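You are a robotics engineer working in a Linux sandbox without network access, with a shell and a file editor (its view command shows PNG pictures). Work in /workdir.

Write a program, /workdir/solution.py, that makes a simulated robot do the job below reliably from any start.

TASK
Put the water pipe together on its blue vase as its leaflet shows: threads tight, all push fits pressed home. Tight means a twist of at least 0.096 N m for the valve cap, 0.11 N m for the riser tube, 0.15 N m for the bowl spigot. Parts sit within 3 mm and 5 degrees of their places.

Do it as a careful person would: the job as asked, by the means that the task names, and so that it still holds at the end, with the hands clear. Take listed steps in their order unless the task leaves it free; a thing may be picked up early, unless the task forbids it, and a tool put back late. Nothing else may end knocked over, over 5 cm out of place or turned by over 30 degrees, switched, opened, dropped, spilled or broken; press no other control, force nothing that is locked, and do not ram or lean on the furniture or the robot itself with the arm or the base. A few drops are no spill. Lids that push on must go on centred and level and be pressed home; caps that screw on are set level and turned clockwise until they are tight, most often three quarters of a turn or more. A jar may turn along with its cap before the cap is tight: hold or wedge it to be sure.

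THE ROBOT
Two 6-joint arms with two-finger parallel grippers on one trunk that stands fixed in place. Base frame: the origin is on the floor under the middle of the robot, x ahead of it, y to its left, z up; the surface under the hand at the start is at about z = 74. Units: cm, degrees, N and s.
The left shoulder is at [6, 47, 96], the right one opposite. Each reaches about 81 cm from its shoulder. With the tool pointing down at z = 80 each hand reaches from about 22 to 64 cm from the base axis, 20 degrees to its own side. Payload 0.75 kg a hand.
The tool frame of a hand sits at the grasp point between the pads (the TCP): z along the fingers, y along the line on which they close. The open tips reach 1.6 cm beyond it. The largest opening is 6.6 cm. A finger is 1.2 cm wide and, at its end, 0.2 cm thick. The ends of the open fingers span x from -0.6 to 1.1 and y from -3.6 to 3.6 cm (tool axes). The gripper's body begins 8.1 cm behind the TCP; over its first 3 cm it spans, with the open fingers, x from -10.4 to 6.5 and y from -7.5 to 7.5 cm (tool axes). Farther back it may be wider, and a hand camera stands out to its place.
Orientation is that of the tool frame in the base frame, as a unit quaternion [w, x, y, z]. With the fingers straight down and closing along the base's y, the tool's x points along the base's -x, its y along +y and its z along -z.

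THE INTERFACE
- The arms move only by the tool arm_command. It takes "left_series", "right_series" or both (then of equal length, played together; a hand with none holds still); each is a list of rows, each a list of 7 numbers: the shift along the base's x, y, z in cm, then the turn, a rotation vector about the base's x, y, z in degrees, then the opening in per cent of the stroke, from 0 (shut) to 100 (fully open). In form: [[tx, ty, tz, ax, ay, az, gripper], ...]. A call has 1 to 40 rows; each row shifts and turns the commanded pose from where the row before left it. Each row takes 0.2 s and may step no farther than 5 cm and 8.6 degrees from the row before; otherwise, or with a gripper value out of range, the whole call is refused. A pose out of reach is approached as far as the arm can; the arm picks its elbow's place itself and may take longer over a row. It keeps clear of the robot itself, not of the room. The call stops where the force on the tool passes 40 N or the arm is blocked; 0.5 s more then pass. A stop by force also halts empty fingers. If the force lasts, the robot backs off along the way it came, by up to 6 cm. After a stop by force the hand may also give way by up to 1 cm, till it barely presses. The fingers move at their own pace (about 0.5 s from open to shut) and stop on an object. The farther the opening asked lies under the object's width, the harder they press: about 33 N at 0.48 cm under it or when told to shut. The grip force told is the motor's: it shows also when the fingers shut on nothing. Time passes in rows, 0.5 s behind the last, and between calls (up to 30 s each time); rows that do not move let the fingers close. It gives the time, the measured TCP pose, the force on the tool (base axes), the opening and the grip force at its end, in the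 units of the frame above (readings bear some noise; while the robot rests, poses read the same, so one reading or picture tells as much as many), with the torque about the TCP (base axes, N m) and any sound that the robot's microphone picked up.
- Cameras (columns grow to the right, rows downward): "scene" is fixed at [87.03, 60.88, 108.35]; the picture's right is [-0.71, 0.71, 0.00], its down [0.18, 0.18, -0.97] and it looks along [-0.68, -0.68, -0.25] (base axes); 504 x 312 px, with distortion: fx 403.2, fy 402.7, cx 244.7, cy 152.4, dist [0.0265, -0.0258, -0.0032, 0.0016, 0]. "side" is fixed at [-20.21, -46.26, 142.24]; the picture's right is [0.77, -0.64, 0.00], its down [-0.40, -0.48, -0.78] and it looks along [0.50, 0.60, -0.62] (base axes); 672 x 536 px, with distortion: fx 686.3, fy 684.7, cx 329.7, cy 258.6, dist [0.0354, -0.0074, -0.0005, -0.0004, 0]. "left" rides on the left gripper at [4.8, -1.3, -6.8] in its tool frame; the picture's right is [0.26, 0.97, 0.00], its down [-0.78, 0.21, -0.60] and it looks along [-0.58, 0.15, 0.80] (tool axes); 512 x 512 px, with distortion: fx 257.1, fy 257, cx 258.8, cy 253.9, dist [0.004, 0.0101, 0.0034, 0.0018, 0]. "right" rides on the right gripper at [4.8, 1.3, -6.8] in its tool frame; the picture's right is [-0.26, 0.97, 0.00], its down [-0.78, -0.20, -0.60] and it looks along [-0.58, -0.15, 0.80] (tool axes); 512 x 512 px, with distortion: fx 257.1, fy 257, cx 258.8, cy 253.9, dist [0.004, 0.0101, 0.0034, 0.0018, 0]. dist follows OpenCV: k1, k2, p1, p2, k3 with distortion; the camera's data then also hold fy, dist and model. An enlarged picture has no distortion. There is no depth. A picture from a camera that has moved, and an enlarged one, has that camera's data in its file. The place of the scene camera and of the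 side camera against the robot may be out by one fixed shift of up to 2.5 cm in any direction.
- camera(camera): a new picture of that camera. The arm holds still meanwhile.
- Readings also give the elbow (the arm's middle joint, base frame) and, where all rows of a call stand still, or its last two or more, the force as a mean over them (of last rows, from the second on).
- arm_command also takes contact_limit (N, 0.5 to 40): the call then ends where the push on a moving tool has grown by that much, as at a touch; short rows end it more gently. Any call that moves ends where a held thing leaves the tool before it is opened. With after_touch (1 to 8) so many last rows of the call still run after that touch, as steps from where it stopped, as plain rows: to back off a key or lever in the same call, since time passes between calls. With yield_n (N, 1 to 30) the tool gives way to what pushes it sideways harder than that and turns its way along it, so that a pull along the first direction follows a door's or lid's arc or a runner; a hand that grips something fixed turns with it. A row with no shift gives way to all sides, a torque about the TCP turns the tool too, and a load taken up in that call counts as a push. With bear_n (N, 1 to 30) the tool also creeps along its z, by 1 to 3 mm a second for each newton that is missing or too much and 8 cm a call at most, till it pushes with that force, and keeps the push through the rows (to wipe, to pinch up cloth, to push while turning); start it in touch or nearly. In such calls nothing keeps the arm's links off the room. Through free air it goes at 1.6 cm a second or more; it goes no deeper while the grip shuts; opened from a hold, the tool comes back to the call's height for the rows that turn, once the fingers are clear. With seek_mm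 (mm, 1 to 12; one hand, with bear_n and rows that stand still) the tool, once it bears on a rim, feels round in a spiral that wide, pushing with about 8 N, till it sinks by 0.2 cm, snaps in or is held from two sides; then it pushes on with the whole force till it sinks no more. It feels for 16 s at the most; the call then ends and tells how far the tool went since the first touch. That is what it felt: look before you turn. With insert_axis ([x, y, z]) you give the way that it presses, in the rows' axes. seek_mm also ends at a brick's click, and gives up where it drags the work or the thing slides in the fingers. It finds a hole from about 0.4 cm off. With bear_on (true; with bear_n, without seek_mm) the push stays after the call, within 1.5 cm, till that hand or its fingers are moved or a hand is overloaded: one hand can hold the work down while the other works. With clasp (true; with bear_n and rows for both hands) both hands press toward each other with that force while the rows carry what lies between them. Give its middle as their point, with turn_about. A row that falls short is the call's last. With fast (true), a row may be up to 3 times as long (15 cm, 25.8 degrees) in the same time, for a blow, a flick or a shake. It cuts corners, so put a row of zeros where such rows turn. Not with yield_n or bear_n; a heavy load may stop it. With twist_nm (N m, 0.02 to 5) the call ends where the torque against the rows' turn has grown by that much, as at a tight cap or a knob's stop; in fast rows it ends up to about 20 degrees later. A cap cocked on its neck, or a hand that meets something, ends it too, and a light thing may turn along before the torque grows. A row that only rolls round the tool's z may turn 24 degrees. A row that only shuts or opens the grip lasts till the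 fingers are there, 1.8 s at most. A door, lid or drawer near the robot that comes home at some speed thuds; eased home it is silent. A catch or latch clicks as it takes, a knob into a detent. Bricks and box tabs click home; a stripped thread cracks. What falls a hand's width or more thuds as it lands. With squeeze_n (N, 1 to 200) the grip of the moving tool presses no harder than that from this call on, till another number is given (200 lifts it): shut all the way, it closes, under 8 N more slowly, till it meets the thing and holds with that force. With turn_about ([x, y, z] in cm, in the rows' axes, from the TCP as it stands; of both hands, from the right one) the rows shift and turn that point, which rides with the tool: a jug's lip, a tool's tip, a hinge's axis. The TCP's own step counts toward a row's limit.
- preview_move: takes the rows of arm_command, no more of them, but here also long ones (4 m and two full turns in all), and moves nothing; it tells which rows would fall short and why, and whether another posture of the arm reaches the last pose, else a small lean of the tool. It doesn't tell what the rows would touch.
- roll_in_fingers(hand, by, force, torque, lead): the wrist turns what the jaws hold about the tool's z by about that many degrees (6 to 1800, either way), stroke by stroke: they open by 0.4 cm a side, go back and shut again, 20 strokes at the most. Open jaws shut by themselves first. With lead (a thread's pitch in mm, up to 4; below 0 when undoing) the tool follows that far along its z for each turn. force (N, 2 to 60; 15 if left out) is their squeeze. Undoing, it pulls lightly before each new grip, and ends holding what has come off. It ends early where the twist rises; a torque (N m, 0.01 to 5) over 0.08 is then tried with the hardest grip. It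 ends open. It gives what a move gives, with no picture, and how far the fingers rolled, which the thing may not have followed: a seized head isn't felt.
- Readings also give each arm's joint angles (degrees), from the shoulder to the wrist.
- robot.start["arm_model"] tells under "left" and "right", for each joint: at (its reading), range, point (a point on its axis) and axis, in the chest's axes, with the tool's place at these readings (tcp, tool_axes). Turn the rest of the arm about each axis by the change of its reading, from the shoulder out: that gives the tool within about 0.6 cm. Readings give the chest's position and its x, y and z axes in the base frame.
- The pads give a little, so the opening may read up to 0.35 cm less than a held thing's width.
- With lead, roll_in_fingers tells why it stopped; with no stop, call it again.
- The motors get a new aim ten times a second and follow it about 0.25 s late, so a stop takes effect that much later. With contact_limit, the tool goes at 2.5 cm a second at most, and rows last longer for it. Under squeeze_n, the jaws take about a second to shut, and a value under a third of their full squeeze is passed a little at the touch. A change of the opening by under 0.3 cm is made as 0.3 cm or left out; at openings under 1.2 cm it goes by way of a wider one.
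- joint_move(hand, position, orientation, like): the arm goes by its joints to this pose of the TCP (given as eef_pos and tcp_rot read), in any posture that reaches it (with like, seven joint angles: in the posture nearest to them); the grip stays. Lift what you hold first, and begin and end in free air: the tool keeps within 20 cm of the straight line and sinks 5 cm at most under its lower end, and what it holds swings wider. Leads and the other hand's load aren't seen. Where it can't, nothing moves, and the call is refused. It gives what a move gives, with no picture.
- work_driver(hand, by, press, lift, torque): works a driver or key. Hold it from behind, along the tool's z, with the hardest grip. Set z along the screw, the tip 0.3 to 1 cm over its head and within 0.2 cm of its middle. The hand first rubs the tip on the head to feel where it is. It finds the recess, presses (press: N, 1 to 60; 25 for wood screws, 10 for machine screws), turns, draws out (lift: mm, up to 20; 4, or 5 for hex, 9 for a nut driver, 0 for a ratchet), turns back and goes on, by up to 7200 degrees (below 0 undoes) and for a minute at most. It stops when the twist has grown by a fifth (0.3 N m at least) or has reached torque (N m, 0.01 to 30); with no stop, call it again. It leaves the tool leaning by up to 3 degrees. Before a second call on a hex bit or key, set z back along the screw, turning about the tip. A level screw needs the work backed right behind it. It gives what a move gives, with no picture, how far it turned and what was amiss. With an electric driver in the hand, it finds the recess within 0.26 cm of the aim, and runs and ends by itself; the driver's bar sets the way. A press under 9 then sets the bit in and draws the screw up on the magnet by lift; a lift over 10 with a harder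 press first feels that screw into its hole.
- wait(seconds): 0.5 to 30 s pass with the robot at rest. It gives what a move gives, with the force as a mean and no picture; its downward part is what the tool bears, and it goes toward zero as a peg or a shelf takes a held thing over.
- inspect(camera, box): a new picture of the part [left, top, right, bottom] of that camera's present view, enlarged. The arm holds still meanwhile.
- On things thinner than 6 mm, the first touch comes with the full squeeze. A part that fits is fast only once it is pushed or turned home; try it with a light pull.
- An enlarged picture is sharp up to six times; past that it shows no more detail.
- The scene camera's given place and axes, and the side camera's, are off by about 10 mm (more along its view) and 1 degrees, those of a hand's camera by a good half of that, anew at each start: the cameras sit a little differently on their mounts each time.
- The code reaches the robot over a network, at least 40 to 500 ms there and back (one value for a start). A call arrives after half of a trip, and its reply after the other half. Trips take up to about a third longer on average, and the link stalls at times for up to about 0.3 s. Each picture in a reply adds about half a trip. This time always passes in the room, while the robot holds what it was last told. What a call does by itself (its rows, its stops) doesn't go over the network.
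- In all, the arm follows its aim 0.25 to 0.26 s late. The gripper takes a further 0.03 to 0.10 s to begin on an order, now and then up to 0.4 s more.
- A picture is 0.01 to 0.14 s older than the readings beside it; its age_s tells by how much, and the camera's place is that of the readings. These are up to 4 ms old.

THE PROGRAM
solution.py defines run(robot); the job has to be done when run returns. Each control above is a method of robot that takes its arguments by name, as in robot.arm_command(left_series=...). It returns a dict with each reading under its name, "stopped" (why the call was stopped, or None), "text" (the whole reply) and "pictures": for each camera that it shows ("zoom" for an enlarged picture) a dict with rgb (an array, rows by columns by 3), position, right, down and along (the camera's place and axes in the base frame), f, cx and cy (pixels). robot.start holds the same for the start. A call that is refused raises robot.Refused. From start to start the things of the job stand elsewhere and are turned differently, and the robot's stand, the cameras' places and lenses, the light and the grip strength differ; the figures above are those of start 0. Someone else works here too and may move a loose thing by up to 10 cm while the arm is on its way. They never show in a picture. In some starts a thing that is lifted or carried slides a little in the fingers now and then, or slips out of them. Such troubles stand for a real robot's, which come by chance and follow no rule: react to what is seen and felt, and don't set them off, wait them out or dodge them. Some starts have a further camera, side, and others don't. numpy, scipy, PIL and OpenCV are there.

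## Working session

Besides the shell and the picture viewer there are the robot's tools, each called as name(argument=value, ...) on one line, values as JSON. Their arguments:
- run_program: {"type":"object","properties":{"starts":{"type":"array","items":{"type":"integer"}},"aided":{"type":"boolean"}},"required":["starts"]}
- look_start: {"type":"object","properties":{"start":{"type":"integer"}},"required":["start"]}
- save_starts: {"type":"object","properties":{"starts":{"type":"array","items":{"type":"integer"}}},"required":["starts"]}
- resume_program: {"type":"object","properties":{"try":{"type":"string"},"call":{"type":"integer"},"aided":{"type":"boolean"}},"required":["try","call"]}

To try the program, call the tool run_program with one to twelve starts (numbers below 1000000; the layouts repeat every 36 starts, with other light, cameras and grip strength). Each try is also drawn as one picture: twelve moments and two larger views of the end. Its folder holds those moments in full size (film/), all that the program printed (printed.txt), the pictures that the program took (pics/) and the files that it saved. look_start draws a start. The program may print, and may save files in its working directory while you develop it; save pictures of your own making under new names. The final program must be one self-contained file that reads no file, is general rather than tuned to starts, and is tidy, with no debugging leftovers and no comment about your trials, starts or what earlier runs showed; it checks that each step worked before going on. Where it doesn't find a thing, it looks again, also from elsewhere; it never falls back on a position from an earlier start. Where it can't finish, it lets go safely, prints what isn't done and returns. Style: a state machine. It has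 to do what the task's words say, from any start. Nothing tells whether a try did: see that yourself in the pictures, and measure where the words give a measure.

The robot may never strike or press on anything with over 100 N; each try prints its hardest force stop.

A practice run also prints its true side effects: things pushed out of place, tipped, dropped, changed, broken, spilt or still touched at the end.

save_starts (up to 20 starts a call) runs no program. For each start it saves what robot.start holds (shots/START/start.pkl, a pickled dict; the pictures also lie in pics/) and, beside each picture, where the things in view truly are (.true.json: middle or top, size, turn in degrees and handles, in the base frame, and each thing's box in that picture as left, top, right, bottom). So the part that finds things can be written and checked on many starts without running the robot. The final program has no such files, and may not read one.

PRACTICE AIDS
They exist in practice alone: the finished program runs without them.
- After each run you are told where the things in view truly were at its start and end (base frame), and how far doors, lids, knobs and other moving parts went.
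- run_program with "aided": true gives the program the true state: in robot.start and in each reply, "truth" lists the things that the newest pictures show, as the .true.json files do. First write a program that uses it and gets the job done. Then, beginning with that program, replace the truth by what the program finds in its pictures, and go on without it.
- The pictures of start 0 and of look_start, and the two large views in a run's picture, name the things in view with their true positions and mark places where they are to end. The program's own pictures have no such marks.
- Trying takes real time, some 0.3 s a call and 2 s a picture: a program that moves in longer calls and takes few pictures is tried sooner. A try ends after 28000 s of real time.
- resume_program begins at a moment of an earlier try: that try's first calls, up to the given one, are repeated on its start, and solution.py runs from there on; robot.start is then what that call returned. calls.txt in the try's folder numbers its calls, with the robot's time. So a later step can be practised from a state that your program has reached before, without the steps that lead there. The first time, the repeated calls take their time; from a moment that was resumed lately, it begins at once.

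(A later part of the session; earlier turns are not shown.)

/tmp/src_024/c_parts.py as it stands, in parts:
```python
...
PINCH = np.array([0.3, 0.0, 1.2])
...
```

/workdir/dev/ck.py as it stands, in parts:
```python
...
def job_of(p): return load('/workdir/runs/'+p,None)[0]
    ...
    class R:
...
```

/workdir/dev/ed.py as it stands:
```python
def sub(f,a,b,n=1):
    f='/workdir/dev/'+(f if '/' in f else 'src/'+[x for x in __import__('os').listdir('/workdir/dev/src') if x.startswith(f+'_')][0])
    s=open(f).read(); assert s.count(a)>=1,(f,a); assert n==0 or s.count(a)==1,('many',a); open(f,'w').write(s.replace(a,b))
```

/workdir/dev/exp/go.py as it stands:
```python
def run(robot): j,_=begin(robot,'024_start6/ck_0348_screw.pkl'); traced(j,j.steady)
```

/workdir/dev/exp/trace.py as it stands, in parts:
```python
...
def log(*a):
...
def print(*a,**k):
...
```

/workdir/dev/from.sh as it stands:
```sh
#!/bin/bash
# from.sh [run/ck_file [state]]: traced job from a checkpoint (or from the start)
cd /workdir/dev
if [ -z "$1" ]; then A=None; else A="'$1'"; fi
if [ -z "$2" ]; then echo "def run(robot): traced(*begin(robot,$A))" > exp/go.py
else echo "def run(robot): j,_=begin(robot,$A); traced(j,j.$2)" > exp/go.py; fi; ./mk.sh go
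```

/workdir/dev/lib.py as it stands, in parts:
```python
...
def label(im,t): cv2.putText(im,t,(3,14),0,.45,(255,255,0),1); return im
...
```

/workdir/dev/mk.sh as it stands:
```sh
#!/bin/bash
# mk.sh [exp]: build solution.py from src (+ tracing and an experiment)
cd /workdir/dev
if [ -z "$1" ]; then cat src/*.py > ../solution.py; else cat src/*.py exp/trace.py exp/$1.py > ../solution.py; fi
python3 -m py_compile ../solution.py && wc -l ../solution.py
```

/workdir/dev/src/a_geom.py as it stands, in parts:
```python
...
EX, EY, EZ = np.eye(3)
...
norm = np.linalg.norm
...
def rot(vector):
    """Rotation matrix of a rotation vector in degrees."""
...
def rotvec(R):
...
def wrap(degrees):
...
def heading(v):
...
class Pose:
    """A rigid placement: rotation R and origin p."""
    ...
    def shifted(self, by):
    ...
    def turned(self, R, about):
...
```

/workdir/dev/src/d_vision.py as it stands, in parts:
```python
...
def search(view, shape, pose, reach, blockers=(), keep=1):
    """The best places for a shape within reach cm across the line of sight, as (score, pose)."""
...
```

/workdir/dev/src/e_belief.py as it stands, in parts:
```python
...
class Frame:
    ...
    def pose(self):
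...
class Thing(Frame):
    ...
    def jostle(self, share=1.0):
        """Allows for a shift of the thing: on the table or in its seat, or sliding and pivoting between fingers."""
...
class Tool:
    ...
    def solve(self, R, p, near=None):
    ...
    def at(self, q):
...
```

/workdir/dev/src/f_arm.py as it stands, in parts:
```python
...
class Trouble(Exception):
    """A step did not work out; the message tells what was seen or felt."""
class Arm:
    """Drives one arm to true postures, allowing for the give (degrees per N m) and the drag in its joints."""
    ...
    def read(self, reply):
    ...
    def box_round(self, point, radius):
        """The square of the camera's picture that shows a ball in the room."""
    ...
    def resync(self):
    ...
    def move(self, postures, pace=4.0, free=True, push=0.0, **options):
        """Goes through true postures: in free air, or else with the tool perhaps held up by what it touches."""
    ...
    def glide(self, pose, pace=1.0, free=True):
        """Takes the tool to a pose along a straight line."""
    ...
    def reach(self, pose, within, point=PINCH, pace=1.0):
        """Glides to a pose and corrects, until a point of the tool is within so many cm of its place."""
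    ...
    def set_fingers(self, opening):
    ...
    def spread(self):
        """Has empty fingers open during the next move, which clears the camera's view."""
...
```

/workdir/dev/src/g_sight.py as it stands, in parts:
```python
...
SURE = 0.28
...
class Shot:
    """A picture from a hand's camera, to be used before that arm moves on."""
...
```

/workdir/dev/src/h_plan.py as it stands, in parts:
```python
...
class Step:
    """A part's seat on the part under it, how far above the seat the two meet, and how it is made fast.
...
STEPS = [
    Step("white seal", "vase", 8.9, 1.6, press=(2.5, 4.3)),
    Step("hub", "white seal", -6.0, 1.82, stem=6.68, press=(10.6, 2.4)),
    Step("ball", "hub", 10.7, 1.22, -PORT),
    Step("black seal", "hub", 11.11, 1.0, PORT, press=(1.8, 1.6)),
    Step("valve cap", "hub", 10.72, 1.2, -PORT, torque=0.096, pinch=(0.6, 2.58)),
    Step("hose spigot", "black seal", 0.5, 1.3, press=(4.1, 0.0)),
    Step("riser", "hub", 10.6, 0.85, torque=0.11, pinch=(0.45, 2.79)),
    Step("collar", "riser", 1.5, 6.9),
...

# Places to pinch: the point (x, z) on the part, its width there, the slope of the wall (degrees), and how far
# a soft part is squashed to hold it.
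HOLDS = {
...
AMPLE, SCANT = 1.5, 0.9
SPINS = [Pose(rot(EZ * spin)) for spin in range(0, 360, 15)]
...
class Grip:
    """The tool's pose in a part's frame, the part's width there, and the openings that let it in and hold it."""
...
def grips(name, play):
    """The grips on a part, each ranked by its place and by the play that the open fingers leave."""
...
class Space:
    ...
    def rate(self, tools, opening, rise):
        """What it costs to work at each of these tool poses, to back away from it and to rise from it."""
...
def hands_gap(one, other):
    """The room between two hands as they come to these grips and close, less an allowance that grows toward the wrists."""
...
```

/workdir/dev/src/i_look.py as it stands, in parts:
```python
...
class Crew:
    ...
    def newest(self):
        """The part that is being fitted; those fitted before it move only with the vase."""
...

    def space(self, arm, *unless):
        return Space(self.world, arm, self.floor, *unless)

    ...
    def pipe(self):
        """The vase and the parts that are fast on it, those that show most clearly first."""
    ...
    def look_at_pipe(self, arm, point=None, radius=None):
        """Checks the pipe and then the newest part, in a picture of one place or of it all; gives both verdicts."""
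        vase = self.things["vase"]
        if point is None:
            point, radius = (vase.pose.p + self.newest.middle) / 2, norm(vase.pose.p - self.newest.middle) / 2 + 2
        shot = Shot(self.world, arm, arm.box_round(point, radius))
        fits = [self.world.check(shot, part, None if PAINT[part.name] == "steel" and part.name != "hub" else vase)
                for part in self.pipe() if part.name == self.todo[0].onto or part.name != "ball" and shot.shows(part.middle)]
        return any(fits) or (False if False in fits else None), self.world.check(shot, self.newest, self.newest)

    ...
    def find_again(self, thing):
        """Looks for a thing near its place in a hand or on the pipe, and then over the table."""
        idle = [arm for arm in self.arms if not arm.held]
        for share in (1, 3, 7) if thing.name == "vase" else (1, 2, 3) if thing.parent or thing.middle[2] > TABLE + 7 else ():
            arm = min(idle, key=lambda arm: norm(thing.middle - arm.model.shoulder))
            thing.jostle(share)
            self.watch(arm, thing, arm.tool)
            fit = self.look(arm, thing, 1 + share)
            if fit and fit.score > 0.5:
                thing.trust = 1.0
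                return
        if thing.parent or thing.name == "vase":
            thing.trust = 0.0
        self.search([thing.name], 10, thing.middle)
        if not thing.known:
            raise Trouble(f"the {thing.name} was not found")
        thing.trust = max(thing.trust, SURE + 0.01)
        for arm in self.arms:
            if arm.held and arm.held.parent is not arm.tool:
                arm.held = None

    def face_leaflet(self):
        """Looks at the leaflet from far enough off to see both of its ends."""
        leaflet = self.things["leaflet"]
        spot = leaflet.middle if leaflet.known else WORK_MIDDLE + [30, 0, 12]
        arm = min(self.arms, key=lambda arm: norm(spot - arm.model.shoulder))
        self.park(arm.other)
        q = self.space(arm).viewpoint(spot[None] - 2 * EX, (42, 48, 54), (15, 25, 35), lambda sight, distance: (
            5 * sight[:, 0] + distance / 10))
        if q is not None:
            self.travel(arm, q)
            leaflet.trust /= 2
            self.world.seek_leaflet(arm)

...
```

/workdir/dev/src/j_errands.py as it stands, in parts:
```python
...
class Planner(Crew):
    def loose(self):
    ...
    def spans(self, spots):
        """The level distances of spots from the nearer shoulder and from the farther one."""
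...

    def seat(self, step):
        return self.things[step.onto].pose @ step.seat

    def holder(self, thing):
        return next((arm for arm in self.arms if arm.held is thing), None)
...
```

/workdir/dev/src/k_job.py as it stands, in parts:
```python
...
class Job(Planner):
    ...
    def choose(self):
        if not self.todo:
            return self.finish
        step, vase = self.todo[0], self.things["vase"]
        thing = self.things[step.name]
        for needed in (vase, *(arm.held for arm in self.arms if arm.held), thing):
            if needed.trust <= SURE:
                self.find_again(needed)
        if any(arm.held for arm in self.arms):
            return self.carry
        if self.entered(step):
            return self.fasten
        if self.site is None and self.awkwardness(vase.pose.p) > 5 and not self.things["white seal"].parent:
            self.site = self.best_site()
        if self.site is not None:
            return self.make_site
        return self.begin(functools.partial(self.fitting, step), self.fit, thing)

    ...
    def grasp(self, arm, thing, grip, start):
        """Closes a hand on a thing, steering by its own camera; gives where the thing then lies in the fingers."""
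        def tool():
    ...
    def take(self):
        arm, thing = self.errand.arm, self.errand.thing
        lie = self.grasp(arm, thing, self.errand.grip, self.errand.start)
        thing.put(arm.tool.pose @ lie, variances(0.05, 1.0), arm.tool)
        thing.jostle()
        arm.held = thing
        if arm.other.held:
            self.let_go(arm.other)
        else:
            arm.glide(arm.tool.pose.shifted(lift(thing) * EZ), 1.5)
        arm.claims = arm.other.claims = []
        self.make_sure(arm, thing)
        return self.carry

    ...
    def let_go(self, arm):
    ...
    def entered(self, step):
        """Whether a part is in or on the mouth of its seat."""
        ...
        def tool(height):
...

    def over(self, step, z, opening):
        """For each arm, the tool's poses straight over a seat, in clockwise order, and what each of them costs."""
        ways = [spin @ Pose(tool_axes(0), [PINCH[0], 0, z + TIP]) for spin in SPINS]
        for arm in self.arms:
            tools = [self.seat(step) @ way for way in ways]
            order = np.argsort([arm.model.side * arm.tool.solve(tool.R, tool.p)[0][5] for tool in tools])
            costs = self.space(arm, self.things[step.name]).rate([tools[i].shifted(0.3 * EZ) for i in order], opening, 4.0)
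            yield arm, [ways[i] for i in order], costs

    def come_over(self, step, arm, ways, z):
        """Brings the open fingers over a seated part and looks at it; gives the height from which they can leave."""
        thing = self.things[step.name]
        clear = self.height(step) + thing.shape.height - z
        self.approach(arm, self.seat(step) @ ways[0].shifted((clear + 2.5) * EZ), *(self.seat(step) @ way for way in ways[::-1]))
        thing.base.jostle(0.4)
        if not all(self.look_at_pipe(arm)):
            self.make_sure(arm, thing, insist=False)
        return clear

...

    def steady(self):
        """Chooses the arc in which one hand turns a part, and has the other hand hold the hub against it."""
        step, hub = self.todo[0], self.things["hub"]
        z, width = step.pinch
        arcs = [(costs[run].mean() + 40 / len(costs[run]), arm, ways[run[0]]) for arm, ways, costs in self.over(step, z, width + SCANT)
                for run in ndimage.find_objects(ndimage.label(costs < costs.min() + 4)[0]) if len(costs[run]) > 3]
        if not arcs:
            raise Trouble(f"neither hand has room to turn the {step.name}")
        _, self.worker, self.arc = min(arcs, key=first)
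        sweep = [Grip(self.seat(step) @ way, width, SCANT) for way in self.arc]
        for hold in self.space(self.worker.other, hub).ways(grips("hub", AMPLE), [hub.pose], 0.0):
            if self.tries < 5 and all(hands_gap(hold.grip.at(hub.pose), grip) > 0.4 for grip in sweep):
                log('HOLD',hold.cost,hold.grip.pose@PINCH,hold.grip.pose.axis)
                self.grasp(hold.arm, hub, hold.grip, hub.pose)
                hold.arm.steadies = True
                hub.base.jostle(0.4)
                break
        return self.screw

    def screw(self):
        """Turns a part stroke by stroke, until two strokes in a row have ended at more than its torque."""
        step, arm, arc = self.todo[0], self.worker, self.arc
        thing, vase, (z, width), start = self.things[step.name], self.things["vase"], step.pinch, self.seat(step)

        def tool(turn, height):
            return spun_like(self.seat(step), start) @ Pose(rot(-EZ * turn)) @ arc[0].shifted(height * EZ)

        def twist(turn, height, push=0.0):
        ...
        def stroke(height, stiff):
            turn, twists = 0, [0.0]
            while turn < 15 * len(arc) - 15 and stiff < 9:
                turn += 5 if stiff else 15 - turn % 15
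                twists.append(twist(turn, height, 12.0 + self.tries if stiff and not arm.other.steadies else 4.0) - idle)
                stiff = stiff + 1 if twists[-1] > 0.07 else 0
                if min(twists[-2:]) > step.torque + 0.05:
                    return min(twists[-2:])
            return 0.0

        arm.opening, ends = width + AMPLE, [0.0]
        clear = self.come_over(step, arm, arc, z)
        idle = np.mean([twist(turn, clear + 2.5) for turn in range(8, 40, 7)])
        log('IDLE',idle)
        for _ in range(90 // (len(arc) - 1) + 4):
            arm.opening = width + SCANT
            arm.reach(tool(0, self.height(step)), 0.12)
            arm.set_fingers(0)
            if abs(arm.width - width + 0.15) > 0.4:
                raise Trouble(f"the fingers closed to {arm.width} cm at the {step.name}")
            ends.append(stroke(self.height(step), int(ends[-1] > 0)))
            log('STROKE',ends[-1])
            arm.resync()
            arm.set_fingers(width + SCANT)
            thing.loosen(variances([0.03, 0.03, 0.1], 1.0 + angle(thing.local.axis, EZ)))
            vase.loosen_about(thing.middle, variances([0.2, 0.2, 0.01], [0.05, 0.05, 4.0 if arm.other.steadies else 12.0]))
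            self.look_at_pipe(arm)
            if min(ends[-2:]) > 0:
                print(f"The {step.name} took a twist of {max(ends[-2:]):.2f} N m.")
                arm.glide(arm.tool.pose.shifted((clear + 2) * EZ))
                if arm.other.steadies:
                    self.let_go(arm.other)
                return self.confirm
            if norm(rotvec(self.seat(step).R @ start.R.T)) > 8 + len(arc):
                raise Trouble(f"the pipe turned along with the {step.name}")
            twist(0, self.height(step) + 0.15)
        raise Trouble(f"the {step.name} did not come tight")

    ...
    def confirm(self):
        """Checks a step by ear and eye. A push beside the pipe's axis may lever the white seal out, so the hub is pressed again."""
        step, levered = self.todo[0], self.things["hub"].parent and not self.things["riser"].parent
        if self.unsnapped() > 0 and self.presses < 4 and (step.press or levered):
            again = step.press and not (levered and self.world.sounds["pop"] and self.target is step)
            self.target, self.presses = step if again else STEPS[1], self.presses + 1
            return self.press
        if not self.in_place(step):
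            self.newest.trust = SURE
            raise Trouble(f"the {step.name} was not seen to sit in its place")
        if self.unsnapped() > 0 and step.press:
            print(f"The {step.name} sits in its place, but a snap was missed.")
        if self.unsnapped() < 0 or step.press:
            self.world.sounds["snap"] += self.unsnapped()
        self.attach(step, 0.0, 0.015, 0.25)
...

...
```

```bash
cd /workdir/dev; ./sm 032 | head -90
```

```text
348 HOLD 4.95 [4.11 0. 11.55] [-0.5 -0.86 -0.1]
362 IDLE 0.07
440 STROKE 0.17
448 STROKE 0.31
450 PRINT The valve cap took a twist of 0.31 N m.
454 CONFIRM valve cap 0.12 1.4 0
454 ERRAND right hose spigot 14.33 fit [0. 3.35] tilts 13.33 96.59
463 ERRAND right hose spigot 6.5 fit [0.09 3.43] tilts 13.64 97.15
492 r 5 F[2.6 4.2 17.4] {'heard': 'pop'}
493 r 4 F[1.8 2.9 22.6] {'heard': 'snap'}
505 r 4 F[2.1 1.9 14.1] {'heard': 'snap'}
510 CONFIRM hose spigot 0.03 0.07 0
510 ERRAND right riser 7.67 fit [0. 3.] tilts 29.19 72.26
519 ERRAND right riser 3.93 fit [-0.03 3.11] tilts 28.67 72.24
551 IDLE 0.08
664 PRINT In 'screw': the pipe turned along with the riser.
675 IDLE 0.08
760 PRINT In 'screw': the pipe turned along with the riser.
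771 IDLE 0.08
806 PRINT In 'screw': the fingers closed to 0.0 cm at the riser.
810 HOLD 8.7 [-4.11 0. 11.5] [0.82 -0.48 -0.31]
819 PRINT In 'steady': the fingers closed to 0.0 cm at the hub.
823 HOLD 12.54 [-4.11 0. 11.5] [0.86 -0.5 -0.1]
827 PRINT In 'steady': the hub is not where it was.
843 IDLE 0.08
858 PRINT In 'screw': the pipe turned along with the riser.
860 PRINT In 'steady': neither hand has room to turn the riser.
862 PRINT In 'steady': neither hand has room to turn the riser.
864 PRINT In 'steady': neither hand has room to turn the riser.
864 STATE give_up riser 1397s cpu 100
864 STATE finish riser 1397s cpu 100
866 PRINT Not done: riser collar bead dish bowl spigot orange seal head lid
```

```bash
cd /workdir/dev; awk '$1>=536 && $1<=830' ../runs/032*/log.txt | awk '/ \. arm_/{for(i=1;i<=NF;i++){if($i=="Mz")m=$(i+1); if($i=="w")w=$(i+1)}; if(w<3.0) printf "%s ", m; next} /STROKE/{print "|"; next} /pipe|check|STATE|PRINT/{print}' | sed -e 's/  */ /g' -e 's/, / /g' | cut -c1-140 | awk 'NR<=12 || NR>30' | head -90; cd ../runs/032_start6; ls fit_066* fit_080*
```

```text
0.01 0.05 538 pipe whi84 val61 bla67 hub50 hos36 [ 40.56 -13.92] 48 [40.6 -13.9 83.0] 49.0 t0
538 check l riser ok 0.52 0.91 2 [ 40.46 -13.92 92.19] t1.3 loc [ 3.34 -0.05 2.05] TRUE [40.6 -13.9 92.2] t0 y-162
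-0.05 540 pipe whi85 val66 bla68 hub50 hos37 [ 40.6 -13.9] 48 [40.6 -13.9 83.0] 49.0 t0
540 check l riser ok 0.54 0.88 1 [ 40.52 -13.89 92.19] t1.7 loc [ 3.38 -0.12 1.96] TRUE [40.6 -13.9 92.2] t0 y-162
0.03 -0.04 543 pipe whi83 val68 bla67 hub51 hos37 [ 40.56 -13.93] 47 [40.6 -13.9 83.0] 49.0 t0
543 check l riser ok 0.57 0.98 2 [ 40.48 -13.98 92.18] t1.6 loc [-0.05 -0.1 11.09] TRUE [40.6 -13.9 92.2] t0 y-162
543 STATE choose riser 846s cpu 37
543 STATE fasten riser 846s cpu 37
543 STATE steady riser 846s cpu 37
543 STATE screw riser 846s cpu 38
546 pipe vas73 whi?64 val64 bla?62 hub57 hos50 [ 40.54 -13.9 ] 48 [40.6 -13.9 83.0] 49.0 t0
546 check r riser ok 0.56 1.0 4 [ 40.49 -13.97 92.19] t0.4 loc [-0.03 -0.04 11.1 ] TRUE [40.6 -13.9 92.2] t0 y-162
612 check r riser ok 0.65 0.9 0 [ 40.48 -13.97 92.02] t0.5 loc [-0.02 0.01 10.96] TRUE [40.5 -14.0 92.1] t0 y-160
-0.08 0.09 0.12 0.06 0.13 |
624 pipe vas71 whi?75 val60 bla67 hub51 [ 40.45 -13.96] 38 [40.5 -14.0 83.0] 39.0 t0
624 check r hose spigot False 0.36 0.84 -1 [ 43.68 -11.45 90.56] t0.2 loc [ 0. -0. 0.5] TRUE [43.7 -11.5 90.6] t0 y-53
624 check r riser ok 0.63 0.91 0 [ 40.47 -13.99 91.99] t0.6 loc [-0.01 0. 10.92] TRUE [40.5 -14.0 92.1] t0 y141
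-0.07 0.1 0.13 0.08 0.09 |
635 pipe vas71 whi?78 val60 bla65 hub49 [ 40.45 -13.99] 38 [40.5 -14.0 83.0] 39.0 t0
635 check r hose spigot False 0.35 0.84 -1 [ 43.67 -11.47 90.56] t0.1 loc [ 0. -0. 0.5] TRUE [43.7 -11.5 90.6] t0 y-54
635 check r riser ok 0.65 0.88 0 [ 40.47 -14.01 91.97] t0.5 loc [-0.01 -0. 10.89] TRUE [40.5 -14.0 92.0] t0 y80
0.04 0.15 0.14 0.15 0.14 |
644 pipe vas71 whi?81 val61 bla?57 hub49 [ 40.42 -13.99] 38 [40.5 -14.0 83.0] 39.0 t0
644 check r hose spigot False 0.35 0.84 -1 [ 43.63 -11.46 90.57] t0.2 loc [ 0. -0. 0.5] TRUE [43.7 -11.4 90.6] t0 y-53
644 check r riser ok 0.66 0.82 0 [ 40.43 -14.03 91.92] t0.2 loc [-0. -0.03 10.84] TRUE [40.5 -14.0 92.0] t0 y21
-0.05 0.11 0.13 0.11 0.15 |
652 pipe vas69 whi?79 val62 bla66 hub48 [ 40.43 -13.97] 38 [40.4 -14.0 83.0] 39.0 t0
652 check r hose spigot False 0.36 0.83 -1 [ 43.64 -11.43 90.57] t0.1 loc [ 0. -0. 0.5] TRUE [43.6 -11.4 90.6] t0 y-53
652 check r riser ok 0.68 0.82 0 [ 40.46 -13.99 91.87] t0.1 loc [ 0.02 -0.03 10.78] TRUE [40.4 -14.0 92.0] t0 y-38
0.03 0.15 0.12 0.13 0.15 |
664 pipe vas67 whi?73 val66 bla66 hub51 hos42 [ 40.4 -14.05] 30 [40.4 -14.1 83.0] 31.0 t0
664 check r riser ok 0.66 0.84 0 [ 40.41 -14.08 91.92] t0.4 loc [-0.01 -0.01 10.84] TRUE [40.4 -14.1 92.0] t0 y-98
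664 PRINT In 'screw': the pipe turned along with the riser.
664 STATE recover riser 1033s cpu 53
666 STATE choose riser 1040s cpu 53
668 check r vase ok 0.57 0.78 12 [ 40.42 -14. 79.34] t0.3 TRUE [40.4 -14.1 79.2] t0 y-106
668 STATE fasten riser 1045s cpu 54
668 STATE steady riser 1045s cpu 54
668 STATE screw riser 1045s cpu 55
670 pipe vas72 val66 bla67 hub61 hos49 [ 40.42 -14.12] 31 [40.4 -14.1 83.0] 31.0 t0
670 check r riser ok 0.6 1.0 1 [ 40.42 -14.14 91.93] t0.1 loc [-0. -0.01 10.86] TRUE [40.4 -14.1 92.0] t0 y-98
-0.1 0.17 0.1 0.09 0.12 0.08 |
685 pipe vas66 whi?75 val57 bla?60 hub51 hos48 [ 40.4 -14.02] 31 [40.4 -14.1 83.0] 32.0 t0
685 check r riser ok 0.7 0.84 0 [ 40.42 -14.03 91.96] t0.4 loc [-0. 0.01 10.89] TRUE [40.4 -14.1 92.0] t0 y-157
0.04 0.1 0.12 0.1 0.11 |
697 pipe vas70 whi?80 val59 bla?61 hub50 hos47 [ 40.4 -14.02] 31 [40.4 -14.1 83.0] 32.0 t0
697 check r riser ok 0.68 0.9 0 [ 40.41 -14.03 91.94] t0.5 loc [-0.01 0.02 10.89] TRUE [40.4 -14.1 91.9] t0 y144
0.0 0.12 0.12 0.1 0.1 |
705 pipe vas69 whi?82 val58 bla?61 hub48 hos44 [ 40.31 -14.05] 31 [40.4 -14.1 83.0] 32.0 t0
705 check r riser ok 0.67 0.89 1 [ 40.33 -14.06 91.85] t0.6 loc [-0.01 0.01 10.79] TRUE [40.4 -14.1 91.9] t0 y84
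0.03 0.12 0.11 0.11 0.1 |
713 pipe vas68 whi?79 val58 bla?58 hub51 hos47 [ 40.35 -14.02] 31 [40.4 -14.1 83.0] 32.0 t0
713 check r riser ok 0.66 0.87 0 [ 40.37 -14.03 91.89] t0.6 loc [-0.01 0.02 10.84] TRUE [40.4 -14.1 91.9] t0 y25
-0.1 0.06 0.15 0.06 0.04 0.12 |
727 pipe vas68 whi?80 val60 bla?60 hub50 hos46 [ 40.37 -14.02] 31 [40.4 -14.1 83.0] 32.0 t0
727 check r riser ok 0.67 0.9 0 [ 40.39 -14.02 91.88] t0.6 loc [-0.02 0.03 10.84] TRUE [40.4 -14.1 91.9] t0 y-35
-0.04 0.13 0.08 0.09 0.11 |
737 pipe vas69 whi?80 val58 bla?59 hub53 hos48 [ 40.37 -14.04] 31 [40.4 -14.1 83.0] 32.0 t0
737 check r riser ok 0.71 0.87 0 [ 40.4 -14.04 91.85] t0.6 loc [-0.01 0.03 10.82] TRUE [40.4 -14.1 91.9] t0 y-95
-0.12 0.1 0.12 0.08 0.15 |
745 pipe vas67 whi?81 val59 bla?60 hub49 hos46 [ 40.36 -14.06] 31 [40.4 -14.1 83.0] 32.0 t0
745 check r riser ok 0.71 0.84 0 [ 40.38 -14.06 91.82] t0.5 loc [-0.01 0.02 10.8 ] TRUE [40.4 -14.1 91.8] t0 y-155
0.06 0.18 0.14 0.14 0.19 0.16 0.16 0.23 |
760 pipe vas57 whi?56 val63 hub48!18 hos44 [ 40.39 -14.11] 5 [40.4 -14.2 83.0] 6.0 t0
760 check r riser ok 0.63 0.89 1 [ 40.4 -14.15 91.8 ] t0.6 loc [-0.05 -0.01 10.78] TRUE [40.4 -14.2 91.8] t0 y156
760 PRINT In 'screw': the pipe turned along with the riser.
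760 STATE recover riser 1187s cpu 68
762 STATE choose riser 1195s cpu 68
764 check r vase ok 0.59 0.7 6 [ 40.4 -14.1 79.31] t0.6 TRUE [40.4 -14.2 79.2] t0 y-113
764 STATE fasten riser 1200s cpu 69
764 STATE steady riser 1200s cpu 69
764 STATE screw riser 1200s cpu 70
766 pipe vas74 val65 bla70 hub60 hos53 [ 40.27 -14.13] 5 [40.4 -14.2 83.0] 6.0 t0
766 check r riser ok 0.64 1.0 2 [ 40.28 -14.17 91.78] t0.4 loc [-0.03 -0.03 10.75] TRUE [40.4 -14.2 91.8] t0 y156
-0.06 0.15 0.18 0.19 0.2 0.19 0.17 0.2 0.18 0.2 |
784 pipe vas63 [ 40.51 -14.2 ] 9 [40.4 -14.2 83.0] -43.0 t0
784 check r valve cap False 0.22 0.89 -1 [ 36.45 -14.88 88.58] t0.1 loc [-4.11 -0.03 10.77] TRUE [37.4 -11.4 88.6] t0 y-135
784 pipe bla?10 hub?30 [ 40.51 -14.2 ] 9 [40.4 -14.2 83.0] -43.0 t0
784 check r hose spigot False 0.05 0.96 -1 [ 44.57 -13.56 90.53] t0.4 loc [ 0. -0.01 0.53] TRUE [43.4 -17.1 90.6] t0 y-135
784 check r riser ok 0.58 0.87 2 [ 40.42 -14.24 91.84] t0.6 loc [-0.05 0.02 10.82] TRUE [40.4 -14.3 91.8] t0 y107
-0.09 0.12 0.13 0.15 0.15 0.24 0.23 0.21 0.23 0.2 |
801 pipe vas53 whi40!13 [ 40.42 -14.17] 4 [40.4 -14.2 83.0] -104.0 t0
801 check r valve cap False 0.32 0.68 -1 [ 36.31 -14.5 88.58] t0.1 loc [-4.11 -0.03 10.77] TRUE [41.4 -10.2 88.6] t0 y164
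801 check r black seal False 0.15 0.85 -1 [ 44.51 -13.88 88.86] t0.3 loc [ 4.11 0.01 11.13] TRUE [39.4 -18.2 88.9] t0 y120
801 pipe hub?28 [ 40.42 -14.17] 4 [40.4 -14.2 83.0] -104.0 t0
801 check r hose spigot False 0.18 0.96 -1 [ 44.52 -13.89 90.54] t0.4 loc [ 0. -0. 0.53] TRUE [39.4 -18.2 90.6] t0 y163
801 check r riser ok 0.61 0.97 1 [ 40.43 -14.16 91.81] t0.3 loc [-0.03 0.01 10.79] TRUE [40.4 -14.2 91.8] t0 y46
-0.03 806 PRINT In 'screw': the fingers closed to 0.0 cm at the riser.
806 STATE recover riser 1272s cpu 77
-0.02 0.0 808 STATE choose riser 1278s cpu 77
fit_0664_0059_riser.jpg
fit_0668_0060_vase.jpg
fit_0801_0075_valve_cap.jpg
fit_0801_0076_black_seal.jpg
fit_0801_0077_hose_spigot.jpg
fit_0801_0078_riser.jpg
```

```bash
cd /workdir/dev
cat > /tmp/q.py <<'E'
import sys; sys.path.insert(0,'/workdir/dev')
from ck import *
self=job_of('032_start6/ck_0543_steady.pkl')
step, hub = self.todo[0], self.things["hub"]; z,width=step.pinch
for arm,ways,costs in self.over(step,z,width+SCANT):
    print(arm.hand,costs.round(1)); print([int(heading(w.R[:,0])) for w in ways])
    ok=[w for w,c in zip(ways,costs) if c<np.inf]
    if not ok: continue
    for hold in self.space(arm.other, hub).ways(grips("hub", AMPLE), [hub.pose], 0.0)[:14]:
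        print(round(hold.cost,1),hold.grip.pose@PINCH,hold.grip.pose.axis,hold.grip.pose.R[:,0],np.array([hands_gap(hold.grip.at(hub.pose),Grip(self.seat(step)@w,width,SCANT)) for w in ok]).round(1))
E
python3 /tmp/q.py | sed 's/  */ /g'
```

```text
left [inf inf inf inf inf inf inf inf inf inf inf inf inf inf inf inf inf inf inf inf inf inf inf inf]
[-120, -135, -150, -165, 180, 165, 149, 135, 120, 104, 89, 75, 59, 44, 30, 15, 0, -15, -29, -45, -60, -75, -90, -105]
right [4.1 3. 2.7 inf inf inf inf inf inf 2. 2. 2. 2. 2. inf inf inf inf inf inf 2.6 2.8 3.5 inf]
[-15, -29, -45, -60, -75, -90, -105, -120, -135, -150, -165, 180, 165, 149, 135, 120, 104, 89, 75, 59, 44, 30, 15, 0]
4.3 [ 4.11 0. 11.55] [-0.37 -0.64 -0.67] [ 0.33 0.58 -0.74] [-2.7 -4. -4.5 -8.1 -7.1 -5.8 -4.3 -4.4 -2.8 -2.9 -2.7]
4.8 [ 4.11 0. 11.55] [-0.37 -0.64 -0.67] [-0.33 -0.58 0.74] [-2.8 -4.1 -5.3 -4.9 -4.7 -3.3 -3.3 -4.5 -4.6 -4.5 -4.5]
5.0 [ 4.11 0. 11.55] [-0.48 -0.82 -0.31] [ 0.15 0.27 -0.95] [-0.3 -1. -1. -4.1 -2.7 -0.6 -0.7 -1.2 0.5 0.3 0.6]
5.1 [ 4.11 0. 11.55] [-0.5 -0.86 -0.1 ] [ 0.05 0.09 -0.99] [ 0.4 0. -0.2 -1.1 0.1 0.6 0.2 -0.1 1.2 1.7 1.5]
5.5 [ 4.11 0. 11.55] [-0.48 -0.82 -0.31] [-0.15 -0.27 0.95] [-0.9 -1.8 -1.8 -1.1 -0.7 -0.1 -1.3 -2. -1.1 -1.3 -0.9]
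5.6 [ 4.11 0. 11.55] [-0.5 -0.86 0.1 ] [-0.05 -0.09 -0.99] [ 0.6 0.2 -0.2 1.6 1.4 0.9 0.4 0.1 1.3 1.8 1.7]
5.7 [ 4.11 0. 11.55] [-0.43 -0.75 -0.5 ] [ 0.25 0.43 -0.87] [-1.8 -2.8 -3. -6.7 -5.3 -3.1 -2.3 -3.1 -1.3 -1.4 -1.3]
5.8 [ 4.11 0. 11.55] [-0.29 -0.51 -0.81] [ 0.4 0.7 -0.59] [-5.1 -5.1 -5.2 -7.7 -7.7 -7.7 -6.9 -5.7 -5.1 -5. -5. ]
5.8 [ 4.11 0. 11.55] [-0.43 -0.75 -0.5 ] [-0.25 -0.43 0.87] [-2.1 -3.5 -3.9 -3.4 -2.8 -1.4 -2.7 -3.9 -2.9 -3.1 -2.8]
6.0 [ 4.11 0. 11.55] [-0.5 -0.86 -0.1 ] [-0.05 -0.09 0.99] [ 0.5 0.1 -0.2 0.8 1.3 0.8 0.3 0. 0.7 0.5 0.9]
6.0 [ 4.11 0. 11.55] [-0.29 -0.51 -0.81] [-0.4 -0.7 0.59] [-4.7 -4.2 -5.1 -5.9 -5.5 -5.3 -4.2 -4.7 -5.5 -5. -5.4]
6.8 [ 4.11 0. 11.55] [-0.75 -0.43 -0.5 ] [-0.43 -0.25 0.87] [-1.2 -1.1 -2.4 -3.2 -3.1 -2.7 -1.4 -1.7 -1.8 -1.9 -1.9]
7.0 [ 4.11 0. 11.55] [-0.75 -0.43 -0.5 ] [ 0.43 0.25 -0.87] [ 0. -0.5 -1.6 -6. -6.1 -5.2 -3.3 -1.1 -0.4 -0.5 -0.4]
7.2 [ 4.11 0. 11.55] [-0.82 -0.48 -0.31] [ 0.27 0.15 -0.95] [ 1.3 0.7 0.4 -3.4 -3.3 -2.5 -0.8 0.6 1.5 1.5 1.5]
```

```bash
cd /workdir/dev; cat > /tmp/p.py <<'E'
import sys; sys.path.insert(0,'/workdir/dev')
from ed import *
s=open('/workdir/dev/src/k_job.py').read()
a=s.index('    def over(self'); b=s.index('    def come_over(self')
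over=s[a:b]; s=s[:a]+s[b:]
a=s.index('    def steady(self):'); b=s.index('    def screw(self')
s=s[:a]+'''    def steady(self):
        """Has one hand hold the hub, which would else turn along with a thread."""
        step, hub = self.todo[0], self.things["hub"]
        cost, self.arc, hold = self.turning(step)
        if cost == np.inf:
            raise Trouble(f"the hands have no room to turn the {step.name} and to hold the hub")
        log('HOLD',hold.cost,hold.grip.pose@PINCH,hold.grip.pose.axis,len(self.arc))
        self.grasp(hold.arm, hub, hold.grip, hub.pose)
        hold.arm.steadies, self.worker = True, hold.arm.other
        return self.screw

'''+s[b:]
s=s.replace('12.0 + self.tries if stiff and not arm.other.steadies else 4.0','4.0').replace('4.0 if arm.other.steadies else 12.0','4.0')
s=s.replace('''                if arm.other.steadies:
                    self.let_go(arm.other)''','''                self.let_go(arm.other)''').replace('range(90 // (len(arc) - 1) + 4)','range(100 // (len(arc) - 1) + 4)')
open('/workdir/dev/src/k_job.py','w').write(s)
open('/workdir/dev/src/j_errands.py','a').write('\n'+over+'''    def turning(self, step):
        """The best way for one hand to turn a part while the other holds the hub, as (cost, arc, hold)."""
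        hub, (z, width), found = self.things["hub"], step.pinch, [(np.inf, None, None)]
        uncapped = [grip for grip in grips("hub", AMPLE) if grip.width > 2]
        for arm, ways, costs in self.over(step, z, width + SCANT):
            sweep = [Grip(self.seat(step) @ way, width, SCANT) for way in ways]
            for hold in self.space(arm.other, hub).ways(uncapped, [hub.pose], 0.0) if costs.min() < np.inf else ():
                free = [cost < costs.min() + 4 and hands_gap(hold.grip.at(hub.pose), grip) > 0.25 for cost, grip in zip(costs, sweep)]
                found += [(costs[run].mean() + hold.cost / 2 + 40 / (len(ways[run]) - 1), ways[run], hold)
                          for run, in ndimage.find_objects(ndimage.label(free)[0]) if len(ways[run]) > 2]
        return min(found, key=first)
''')
sub('h','Step("riser", "hub", 10.6, 0.85,','Step("riser", "hub", 10.75, 0.7,')
sub('h','Step("valve cap", "hub", 10.72, 1.2,','Step("valve cap", "hub", 10.77, 1.15,')
E
python3 /tmp/p.py; cat > /tmp/q.py <<'E'
import sys; sys.path.insert(0,'/workdir/dev')
from ck import *
self=job_of('032_start6/ck_0543_steady.pkl')
v=self.things['vase']; hub=self.things['hub']
for t in self.loose(): t.trust=0
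for site in ((40.6,-13.9),(32,-5),(45,-18),(36,18)):
  print(site,self.spans(np.array([*site,74.])))
  for name in ('valve cap','riser'):
    step=[s for s in STEPS if s.name==name][0]
    for n in('riser','hose spigot'): self.things[n].trust=float(name=='riser'); self.things[n].sightings=[]
    out=[]; t=time.time()
    for yaw in range(0,360,45):
        helper=self.arms[site[1]>0]
        want=heading(helper.model.shoulder-[*site,0])+yaw
        v.local=Pose(rot(EZ*(want-heading(hub.pose.R[:,0])))@v.local.R,[*site,v.local.p[2]])
        c,arc,h=self.turning(step)
        out.append(f"{yaw}:{c:.0f}/{len(arc)}{h.arm.hand[0]}{(h.grip.pose@PINCH)[0]:.1f}" if arc else f"{yaw}:--")
    print('  ',name,*out,f'{(time.time()-t)/8:.1f}s')
E
python3 /tmp/q.py
```

```text
(40.6, -13.9) [47.9  70.04]
   valve cap 0:6/23l4.6 45:7/23l4.1 90:8/23l4.1 135:-- 180:7/23l-4.6 225:-- 270:7/23l4.1 315:6/23l4.1 0.8s
   riser 0:11/7l4.6 45:11/7l4.1 90:15/5l4.1 135:20/4l-4.6 180:11/7l-4.6 225:15/5l-4.6 270:-- 315:15/5l4.1 0.4s
(32, -5) [49.41 58.13]
   valve cap 0:6/23l4.6 45:6/23l4.1 90:8/18l4.1 135:9/23r4.6 180:7/23r4.6 225:9/23r4.1 270:6/23l4.1 315:6/23l4.1 1.1s
   riser 0:11/7l4.6 45:11/7l4.1 90:13/7l4.1 135:12/7l-4.6 180:14/5l-4.6 225:-- 270:16/5l4.1 315:15/5l4.1 0.5s
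(45, -18) [48.61 75.8 ]
   valve cap 0:6/23l4.6 45:7/23l4.1 90:13/8l4.1 135:-- 180:7/23l-4.6 225:-- 270:14/7l4.1 315:7/23l4.1 0.4s
   riser 0:11/7l4.6 45:11/7l4.1 90:-- 135:-- 180:11/7l-4.6 225:-- 270:-- 315:14/6l4.1 0.3s
(36, 18) [41.73 71.6 ]
   valve cap 0:6/23r4.6 45:6/23r4.1 90:7/23r4.1 135:-- 180:10/8r-4.6 225:-- 270:10/18r4.1 315:6/23r4.1 0.4s
   riser 0:11/7r4.6 45:14/5r4.1 90:-- 135:-- 180:11/7r-4.6 225:13/7r-4.6 270:20/4r4.1 315:11/7r4.1 0.4s
```

```bash
cd /workdir/dev; cat > /tmp/p.py <<'E'
import sys; sys.path.insert(0,'/workdir/dev')
from ed import *
sub('j','def over(self, step, z, opening):','def over(self, step, z, opening, *unless):')
sub('j','''            costs = self.space(arm, self.things[step.name]).rate([tools[i].shifted(0.3 * EZ) for i in order], opening, 4.0)
            yield arm, [ways[i] for i in order], costs''','''            space = self.space(arm, self.things[step.name], *unless)
            yield arm, [ways[i] for i in order], space.rate([tools[i].shifted(0.3 * EZ) for i in order], opening, 4.0)''')
sub('j','''    def turning(self, step):''','''    def skew(self):
        """How far the pipe has to turn clockwise for its hose port to face the farther arm, which is to hold it there."""
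        hub = self.things["hub"]
        return wrap(heading(hub.pose.R[:, 0]) - heading(max((arm.model.shoulder - hub.middle for arm in self.arms), key=norm)))

    def turning(self, step):''')
sub('h','''
# Places to pinch''','''HUB = STEPS[1]

# Places to pinch''')
sub('k','STEPS[1]','HUB')
sub('k','''        if self.entered(step):
            return self.fasten
''','''        if self.hub_bare() and abs(self.skew()) > (60 if thing.parent else 28) and self.tries < 4:
            return self.swivel
        if self.entered(step):
            return self.fasten
''')
sub('k','''step, levered = self.todo[0], self.things["hub"].parent and not self.things["riser"].parent''','''step, levered = self.todo[0], self.hub_bare()''')
sub('k','''    def steady(self):''','''    def hub_bare(self):
        """Whether the hub is in and can be got at from above."""
        return HUB not in self.todo and not self.things["riser"].parent

    def swivel(self):
        """Turns the pipe by its hub until the hose port is handy to hold."""
        vase, z, count, arcs = self.things["vase"], 9.6, round(self.skew() / 15), []
        for arm, ways, costs in self.over(HUB, z, Arm.STROKE, *self.pipe()):
            for i, j in itertools.product(range(len(ways)), repeat=2):
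                if abs(ways[i].R[1, 1]) > 0.99 and i != j:
                    run = np.linspace(i, j, abs(j - i) + 1).round().astype(int)
                    arcs.append((costs[run].max() + 3 * abs(j - i - count), arm, [ways[k] for k in run]))
        cost, arm, arc = min(arcs, key=first)
        self.tries += 1
        if cost == np.inf:
            raise Trouble("neither hand has room to turn the pipe")
        arm.spread()
        clear = self.come_over(HUB, arm, arc, z)
        arm.reach(self.seat(HUB) @ arc[0], 0.15)
        arm.set_fingers(0)
        before = arm.tool.pose
        arm.move([arm.tool.solve(pose.R, pose.p, arm.tool.q)[0] for pose in (self.seat(HUB) @ way for way in arc)], 1.0, False)
        vase.local = vase.local.turned(rot(EZ * rotvec(arm.tool.pose.R @ before.R.T)), vase.local.p)
        vase.jostle()
        arm.resync()
        arm.set_fingers(Arm.STROKE)
        arm.glide(arm.tool.pose.shifted((clear + 2.5) * EZ))
        if not self.look_at_pipe(arm)[0]:
            vase.trust = SURE
        return self.choose

    def steady(self):''')
sub('i','''            point, radius = (vase.pose.p + self.newest.middle) / 2, norm(vase.pose.p - self.newest.middle) / 2 + 2''',
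'''            top = self.seat(self.todo[0]) @ self.newest.pivot
            point, radius = (vase.middle + top) / 2, max(norm(vase.middle - top) / 2 + 3, 8)''')
sub('j','''    def seat(self, step):
        return self.things[step.onto].pose @ step.seat

''','')
sub('i','''    def space(self, arm''','''    def seat(self, step):
        return self.things[step.onto].pose @ step.seat

    def space(self, arm''')
sub('i','''                thing.trust = 1.0
                return
''','''                thing.trust = 1.0
                if thing.name == "vase" and self.things["hub"].base is thing:
                    self.find_heading(arm)
                return
''')
sub('i','''    def face_leaflet(self):''','''    def find_heading(self, arm):
        """Tries every turn of the pipe against a picture of the hub."""
        vase, hub = self.things["vase"], self.things["hub"]
        shot = Shot(self.world, arm, arm.box_round(hub.pose @ (11 * EZ), 7))
        parts = [hub] + [part for part in self.pipe() if part.name in ("black seal", "valve cap", "hose spigot")]
        inward, blockers = shot.camera.pose.inv, shot.blockers(*(part.shape for part in parts))

        def agreement(turn):
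            poses = [inward @ part.pose.turned(rot(EZ * turn), vase.pose.p) for part in parts]
            return sum(search(shot.view, part.shape, pose, 0.4, blockers)[0][0] for part, pose in zip(parts, poses)) - abs(turn) / 4000

        vase.local = vase.local.turned(rot(EZ * max(range(-180, 180, 10), key=agreement)), vase.pose.p)
        vase.jostle()
        self.look_at_pipe(arm)

    def face_leaflet(self):''')
E
python3 /tmp/p.py;  python3 dry.py 032_start6/ck_0543_steady.pkl | grep -v "^[0-9]* STATE" | cut -c1-150 | grep -v "ERRAND\|CONF"; python3 dry.py 023_start6/ck_0248_choose.pkl | cut -c1-150 | grep  "ERRAND\|swiv\|HOLD\|rror\|In " | head -20;  ./from.sh 032_start6/ck_0543_steady.pkl
```

```text
543 HOLD 5.6 [ 4.11  0.   11.55] [-0.5  -0.86  0.1 ] 4
554 IDLE 0.0
558 STROKE 0.4
563 STROKE 0.4
The riser took a twist of 0.40 N m.
633 HOLD 5.48 [ 4.11  0.   11.55] [-0.48 -0.82 -0.31] 23
644 IDLE 0.0
648 STROKE 0.4
653 STROKE 0.4
The bowl spigot took a twist of 0.40 N m.
The water pipe is put together.
248 STATE swivel ball 0s cpu 0
255 ERRAND right ball 6.43 fit [0.  0.8] tilts 22.83 23.97
261 ERRAND right ball 4.88 fit [0.  0.8] tilts 22.83 23.84
270 ERRAND left black seal 7.05 fit [0.  1.6] tilts 36.0 35.79
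276 ERRAND left black seal 4.18 fit [0.  1.6] tilts 36.0 35.79
294 ERRAND right valve cap 6.2 fit [0.  1.4] tilts 24.0 24.04
300 ERRAND right valve cap 2.22 fit [0.  1.4] tilts 24.0 23.84
310 HOLD 4.01 [4.6 0.  9.7] [-0.95  0.   -0.31] 23
334 ERRAND right hose spigot 13.21 fit [0.   3.35] tilts 13.33 95.9
340 ERRAND right hose spigot 4.73 fit [-0.    3.35] tilts 13.33 95.9
357 ERRAND right riser 8.29 fit [0. 3.] tilts 38.7 60.21
363 ERRAND right riser 4.04 fit [-0.  3.] tilts 38.7 60.21
373 HOLD 4.01 [4.6 0.  9.7] [-0.95  0.   -0.31] 7
397 ERRAND right collar 4.43 fit [0.  1.5] tilts 23.84 24.04
403 ERRAND right collar 2.03 fit [0.  1.5] tilts 23.84 24.04
413 ERRAND right bead 2.38 fit [0.  1.7] tilts 0.04 0.26
419 ERRAND right bead 1.45 fit [0.  1.7] tilts 0.04 0.26
430 ERRAND right dish 6.78 fit [5.5  1.05] tilts 32.9 32.9
436 ERRAND right dish 2.02 fit [5.5  1.05] tilts 32.9 32.9
446 ERRAND right bowl spigot 6.54 fit [0.  2.2] tilts 36.04 35.9
2594 ../solution.py
```

```bash
cd /workdir/runs/032_start6; head -3 calls.txt | cut -c1-150; grep -n "^ *54[234]\b" calls.txt | cut -c1-120; tail -1 calls.txt | cut -c1-100
```

```text
1 1.1 s arm_command
2 1.4 s inspect
3 2.9 s arm_command
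542:542 846.5 s arm_command
543:543 846.7 s inspect
544:544 853.2 s arm_command
866 1407.8 s arm_command
```

resume_program(try="032_start6", call=543, aided=true)

```text
start 6: the program ran to its end; ended at 1634 s after 456 calls; force stops 0; side effects: none; picture: runs/033_start6/film.png
truly, at the start (base frame, cm): water pipe vase middle [40.8, -13.7, 79.2], turned -88.0 degrees; valve ball middle [38.5, 5.5, 76.8], turned -90.0 degrees; brass collar middle [57.4, -13.8, 75.3], turned 17.0 degrees; green stem bead middle [35.8, -40.1, 75.5], turned -179.0 degrees; coal dish middle [53.2, -31.2, 74.8], turned 87.0 degrees; coal lid middle [39.1, -26.6, 75.6], turned -111.0 degrees; large white seal middle [48.1, -2.7, 75.2], turned 95.0 degrees; water pipe hub middle [50.0, 9.4, 76.6], turned 72.0 degrees; valve cap middle [55.7, -4.0, 75.0], turned -15.0 degrees; small black seal middle [53.1, 19.0, 74.9], turned -11.0 degrees; hose spigot middle [24.7, -38.2, 74.9], turned -95.0 degrees; riser tube middle [22.6, -17.3, 75.0], turned 115.0 degrees; bowl spigot middle [27.5, 15.9, 75.4], turned -9.0 degrees; orange bowl seal middle [42.4, -35.4, 75.0], turned -72.0 degrees; clay pipe head middle [26.9, -29.3, 76.6], turned -14.0 degrees; oak cap rail middle [40.5, 24.9, 75.3], turned 0.0 degrees
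truly, at the end (base frame, cm): water pipe vase middle [41.7, -13.8, 79.2], turned 141.0 degrees; brass collar middle [63.7, -7.1, 75.3], turned -73.0 degrees; green stem bead middle [35.8, -40.1, 75.5], turned -179.0 degrees; coal dish middle [53.2, -31.2, 74.8], turned 87.0 degrees; coal lid middle [39.1, -26.6, 75.6], turned -111.0 degrees; large white seal middle [41.6, -13.8, 84.3], turned -115.0 degrees; water pipe hub middle [41.6, -13.8, 83.1], turned -94.0 degrees; valve cap middle [41.9, -9.7, 88.7], turned 175.0 degrees; small black seal middle [41.4, -17.9, 89.0], turned 131.0 degrees; hose spigot middle [41.4, -17.9, 90.7], turned 178.0 degrees; riser tube middle [41.6, -13.8, 91.9], turned 148.0 degrees; bowl spigot middle [27.5, 15.9, 75.4], turned -9.0 degrees; orange bowl seal middle [42.4, -35.4, 75.0], turned -72.0 degrees; clay pipe head middle [26.9, -29.3, 76.6], turned -14.0 degrees; dome stud middle [27.9, 39.2, 76.8], turned -90.0 degrees; dome stud middle [23.1, 43.0, 76.8], turned -90.0 degrees
```

```bash
cd /workdir/dev; ./sm 033 | head -90
```

```text
543 HOLD 5.6 [4.11 0. 11.55] [-0.5 -0.86 0.1] 4
554 PRINT In 'screw': the riser was not seen where it should be.
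596 ERRAND right riser 11.14 fit [0. 6.] tilts 6.48 95.3
608 ERRAND right riser 4.48 fit [0.05 5.93] tilts 6.3 96.28
628 PRINT In 'fit': the riser did not go in.
629 ERRAND right riser 6.63 fit [-0.01 5.88] tilts 92.53 96.14
634 PRINT In 'fit': the vase was not seen where it should be.
638 l 2 F[-6.4 6.6 14.7] {'heard': 'pop'}
641 ERRAND right riser 7.7 fit [0.05 5.9] tilts 96.29 100.92
663 HOLD 6.5 [-4.6 0. 9.7] [0.95 0. -0.31] 5
678 IDLE 0.09
881 STROKE 0.26
883 PRINT The riser took a twist of 0.26 N m.
887 CONFIRM riser 0.1 2.42 1
887 ERRAND right collar 4.48 fit [0. 1.5] tilts 23.22 24.03
897 r 7 F[0.1 -0.6 2.6] w 0.0 23.9 STOP 5: the held thing left the tool 
897 PRINT In 'take': the collar slipped out of the right hand.
905 ERRAND right collar 5.61 fit [0. 1.5] tilts 23.98 23.72
913 r 8 F[2.1 1.4 0.8] w 0.0 25.4 STOP 6: the held thing left the tool 
913 PRINT In 'take': the collar slipped out of the right hand.
920 ERRAND right collar 6.38 fit [0. 1.5] tilts 24.36 24.23
929 PRINT In 'take': the fingers closed to 0.0 cm at the collar.
931 ERRAND right collar 7.13 fit [0. 1.5] tilts 24.11 24.22
933 PRINT In 'take': the collar is not where it was.
935 ERRAND right collar 8.33 fit [0. 1.5] tilts 36.22 36.08
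942 PRINT In 'take': the fingers closed to 0.0 cm at the collar.
944 ERRAND right collar 8.72 fit [0. 1.5] tilts 24.01 24.22
948 PRINT In 'take': the collar was not seen where it should be.
956 ERRAND right collar 7.86 fit [0. 1.5] tilts 36.89 36.17
964 r 8 F[0.4 -0.5 -0.4] w 0.0 25.7 STOP 6: the held thing left the tool 
964 PRINT In 'take': the collar slipped out of the right hand.
971 ERRAND right collar 8.34 fit [0. 1.5] tilts 36.71 36.02
981 r 6 F[-0.9 -1.2 -0.6] w 0.0 25.4 STOP 5: the held thing left the tool 
981 PRINT In 'take': the collar slipped out of the right hand.
988 ERRAND right collar 11.2 fit [0. 1.5] tilts 36.7 35.96
995 r 1 F[4.5 3. -0.6] w 0.0 24.1 STOP 1: the held thing left the tool 
995 PRINT In 'take': the fingers closed to 0.0 cm at the collar.
995 STATE give_up collar 1624s cpu 111
997 STATE finish collar 1628s cpu 111
999 PRINT Not done: collar bead dish bowl spigot orange seal head lid
```

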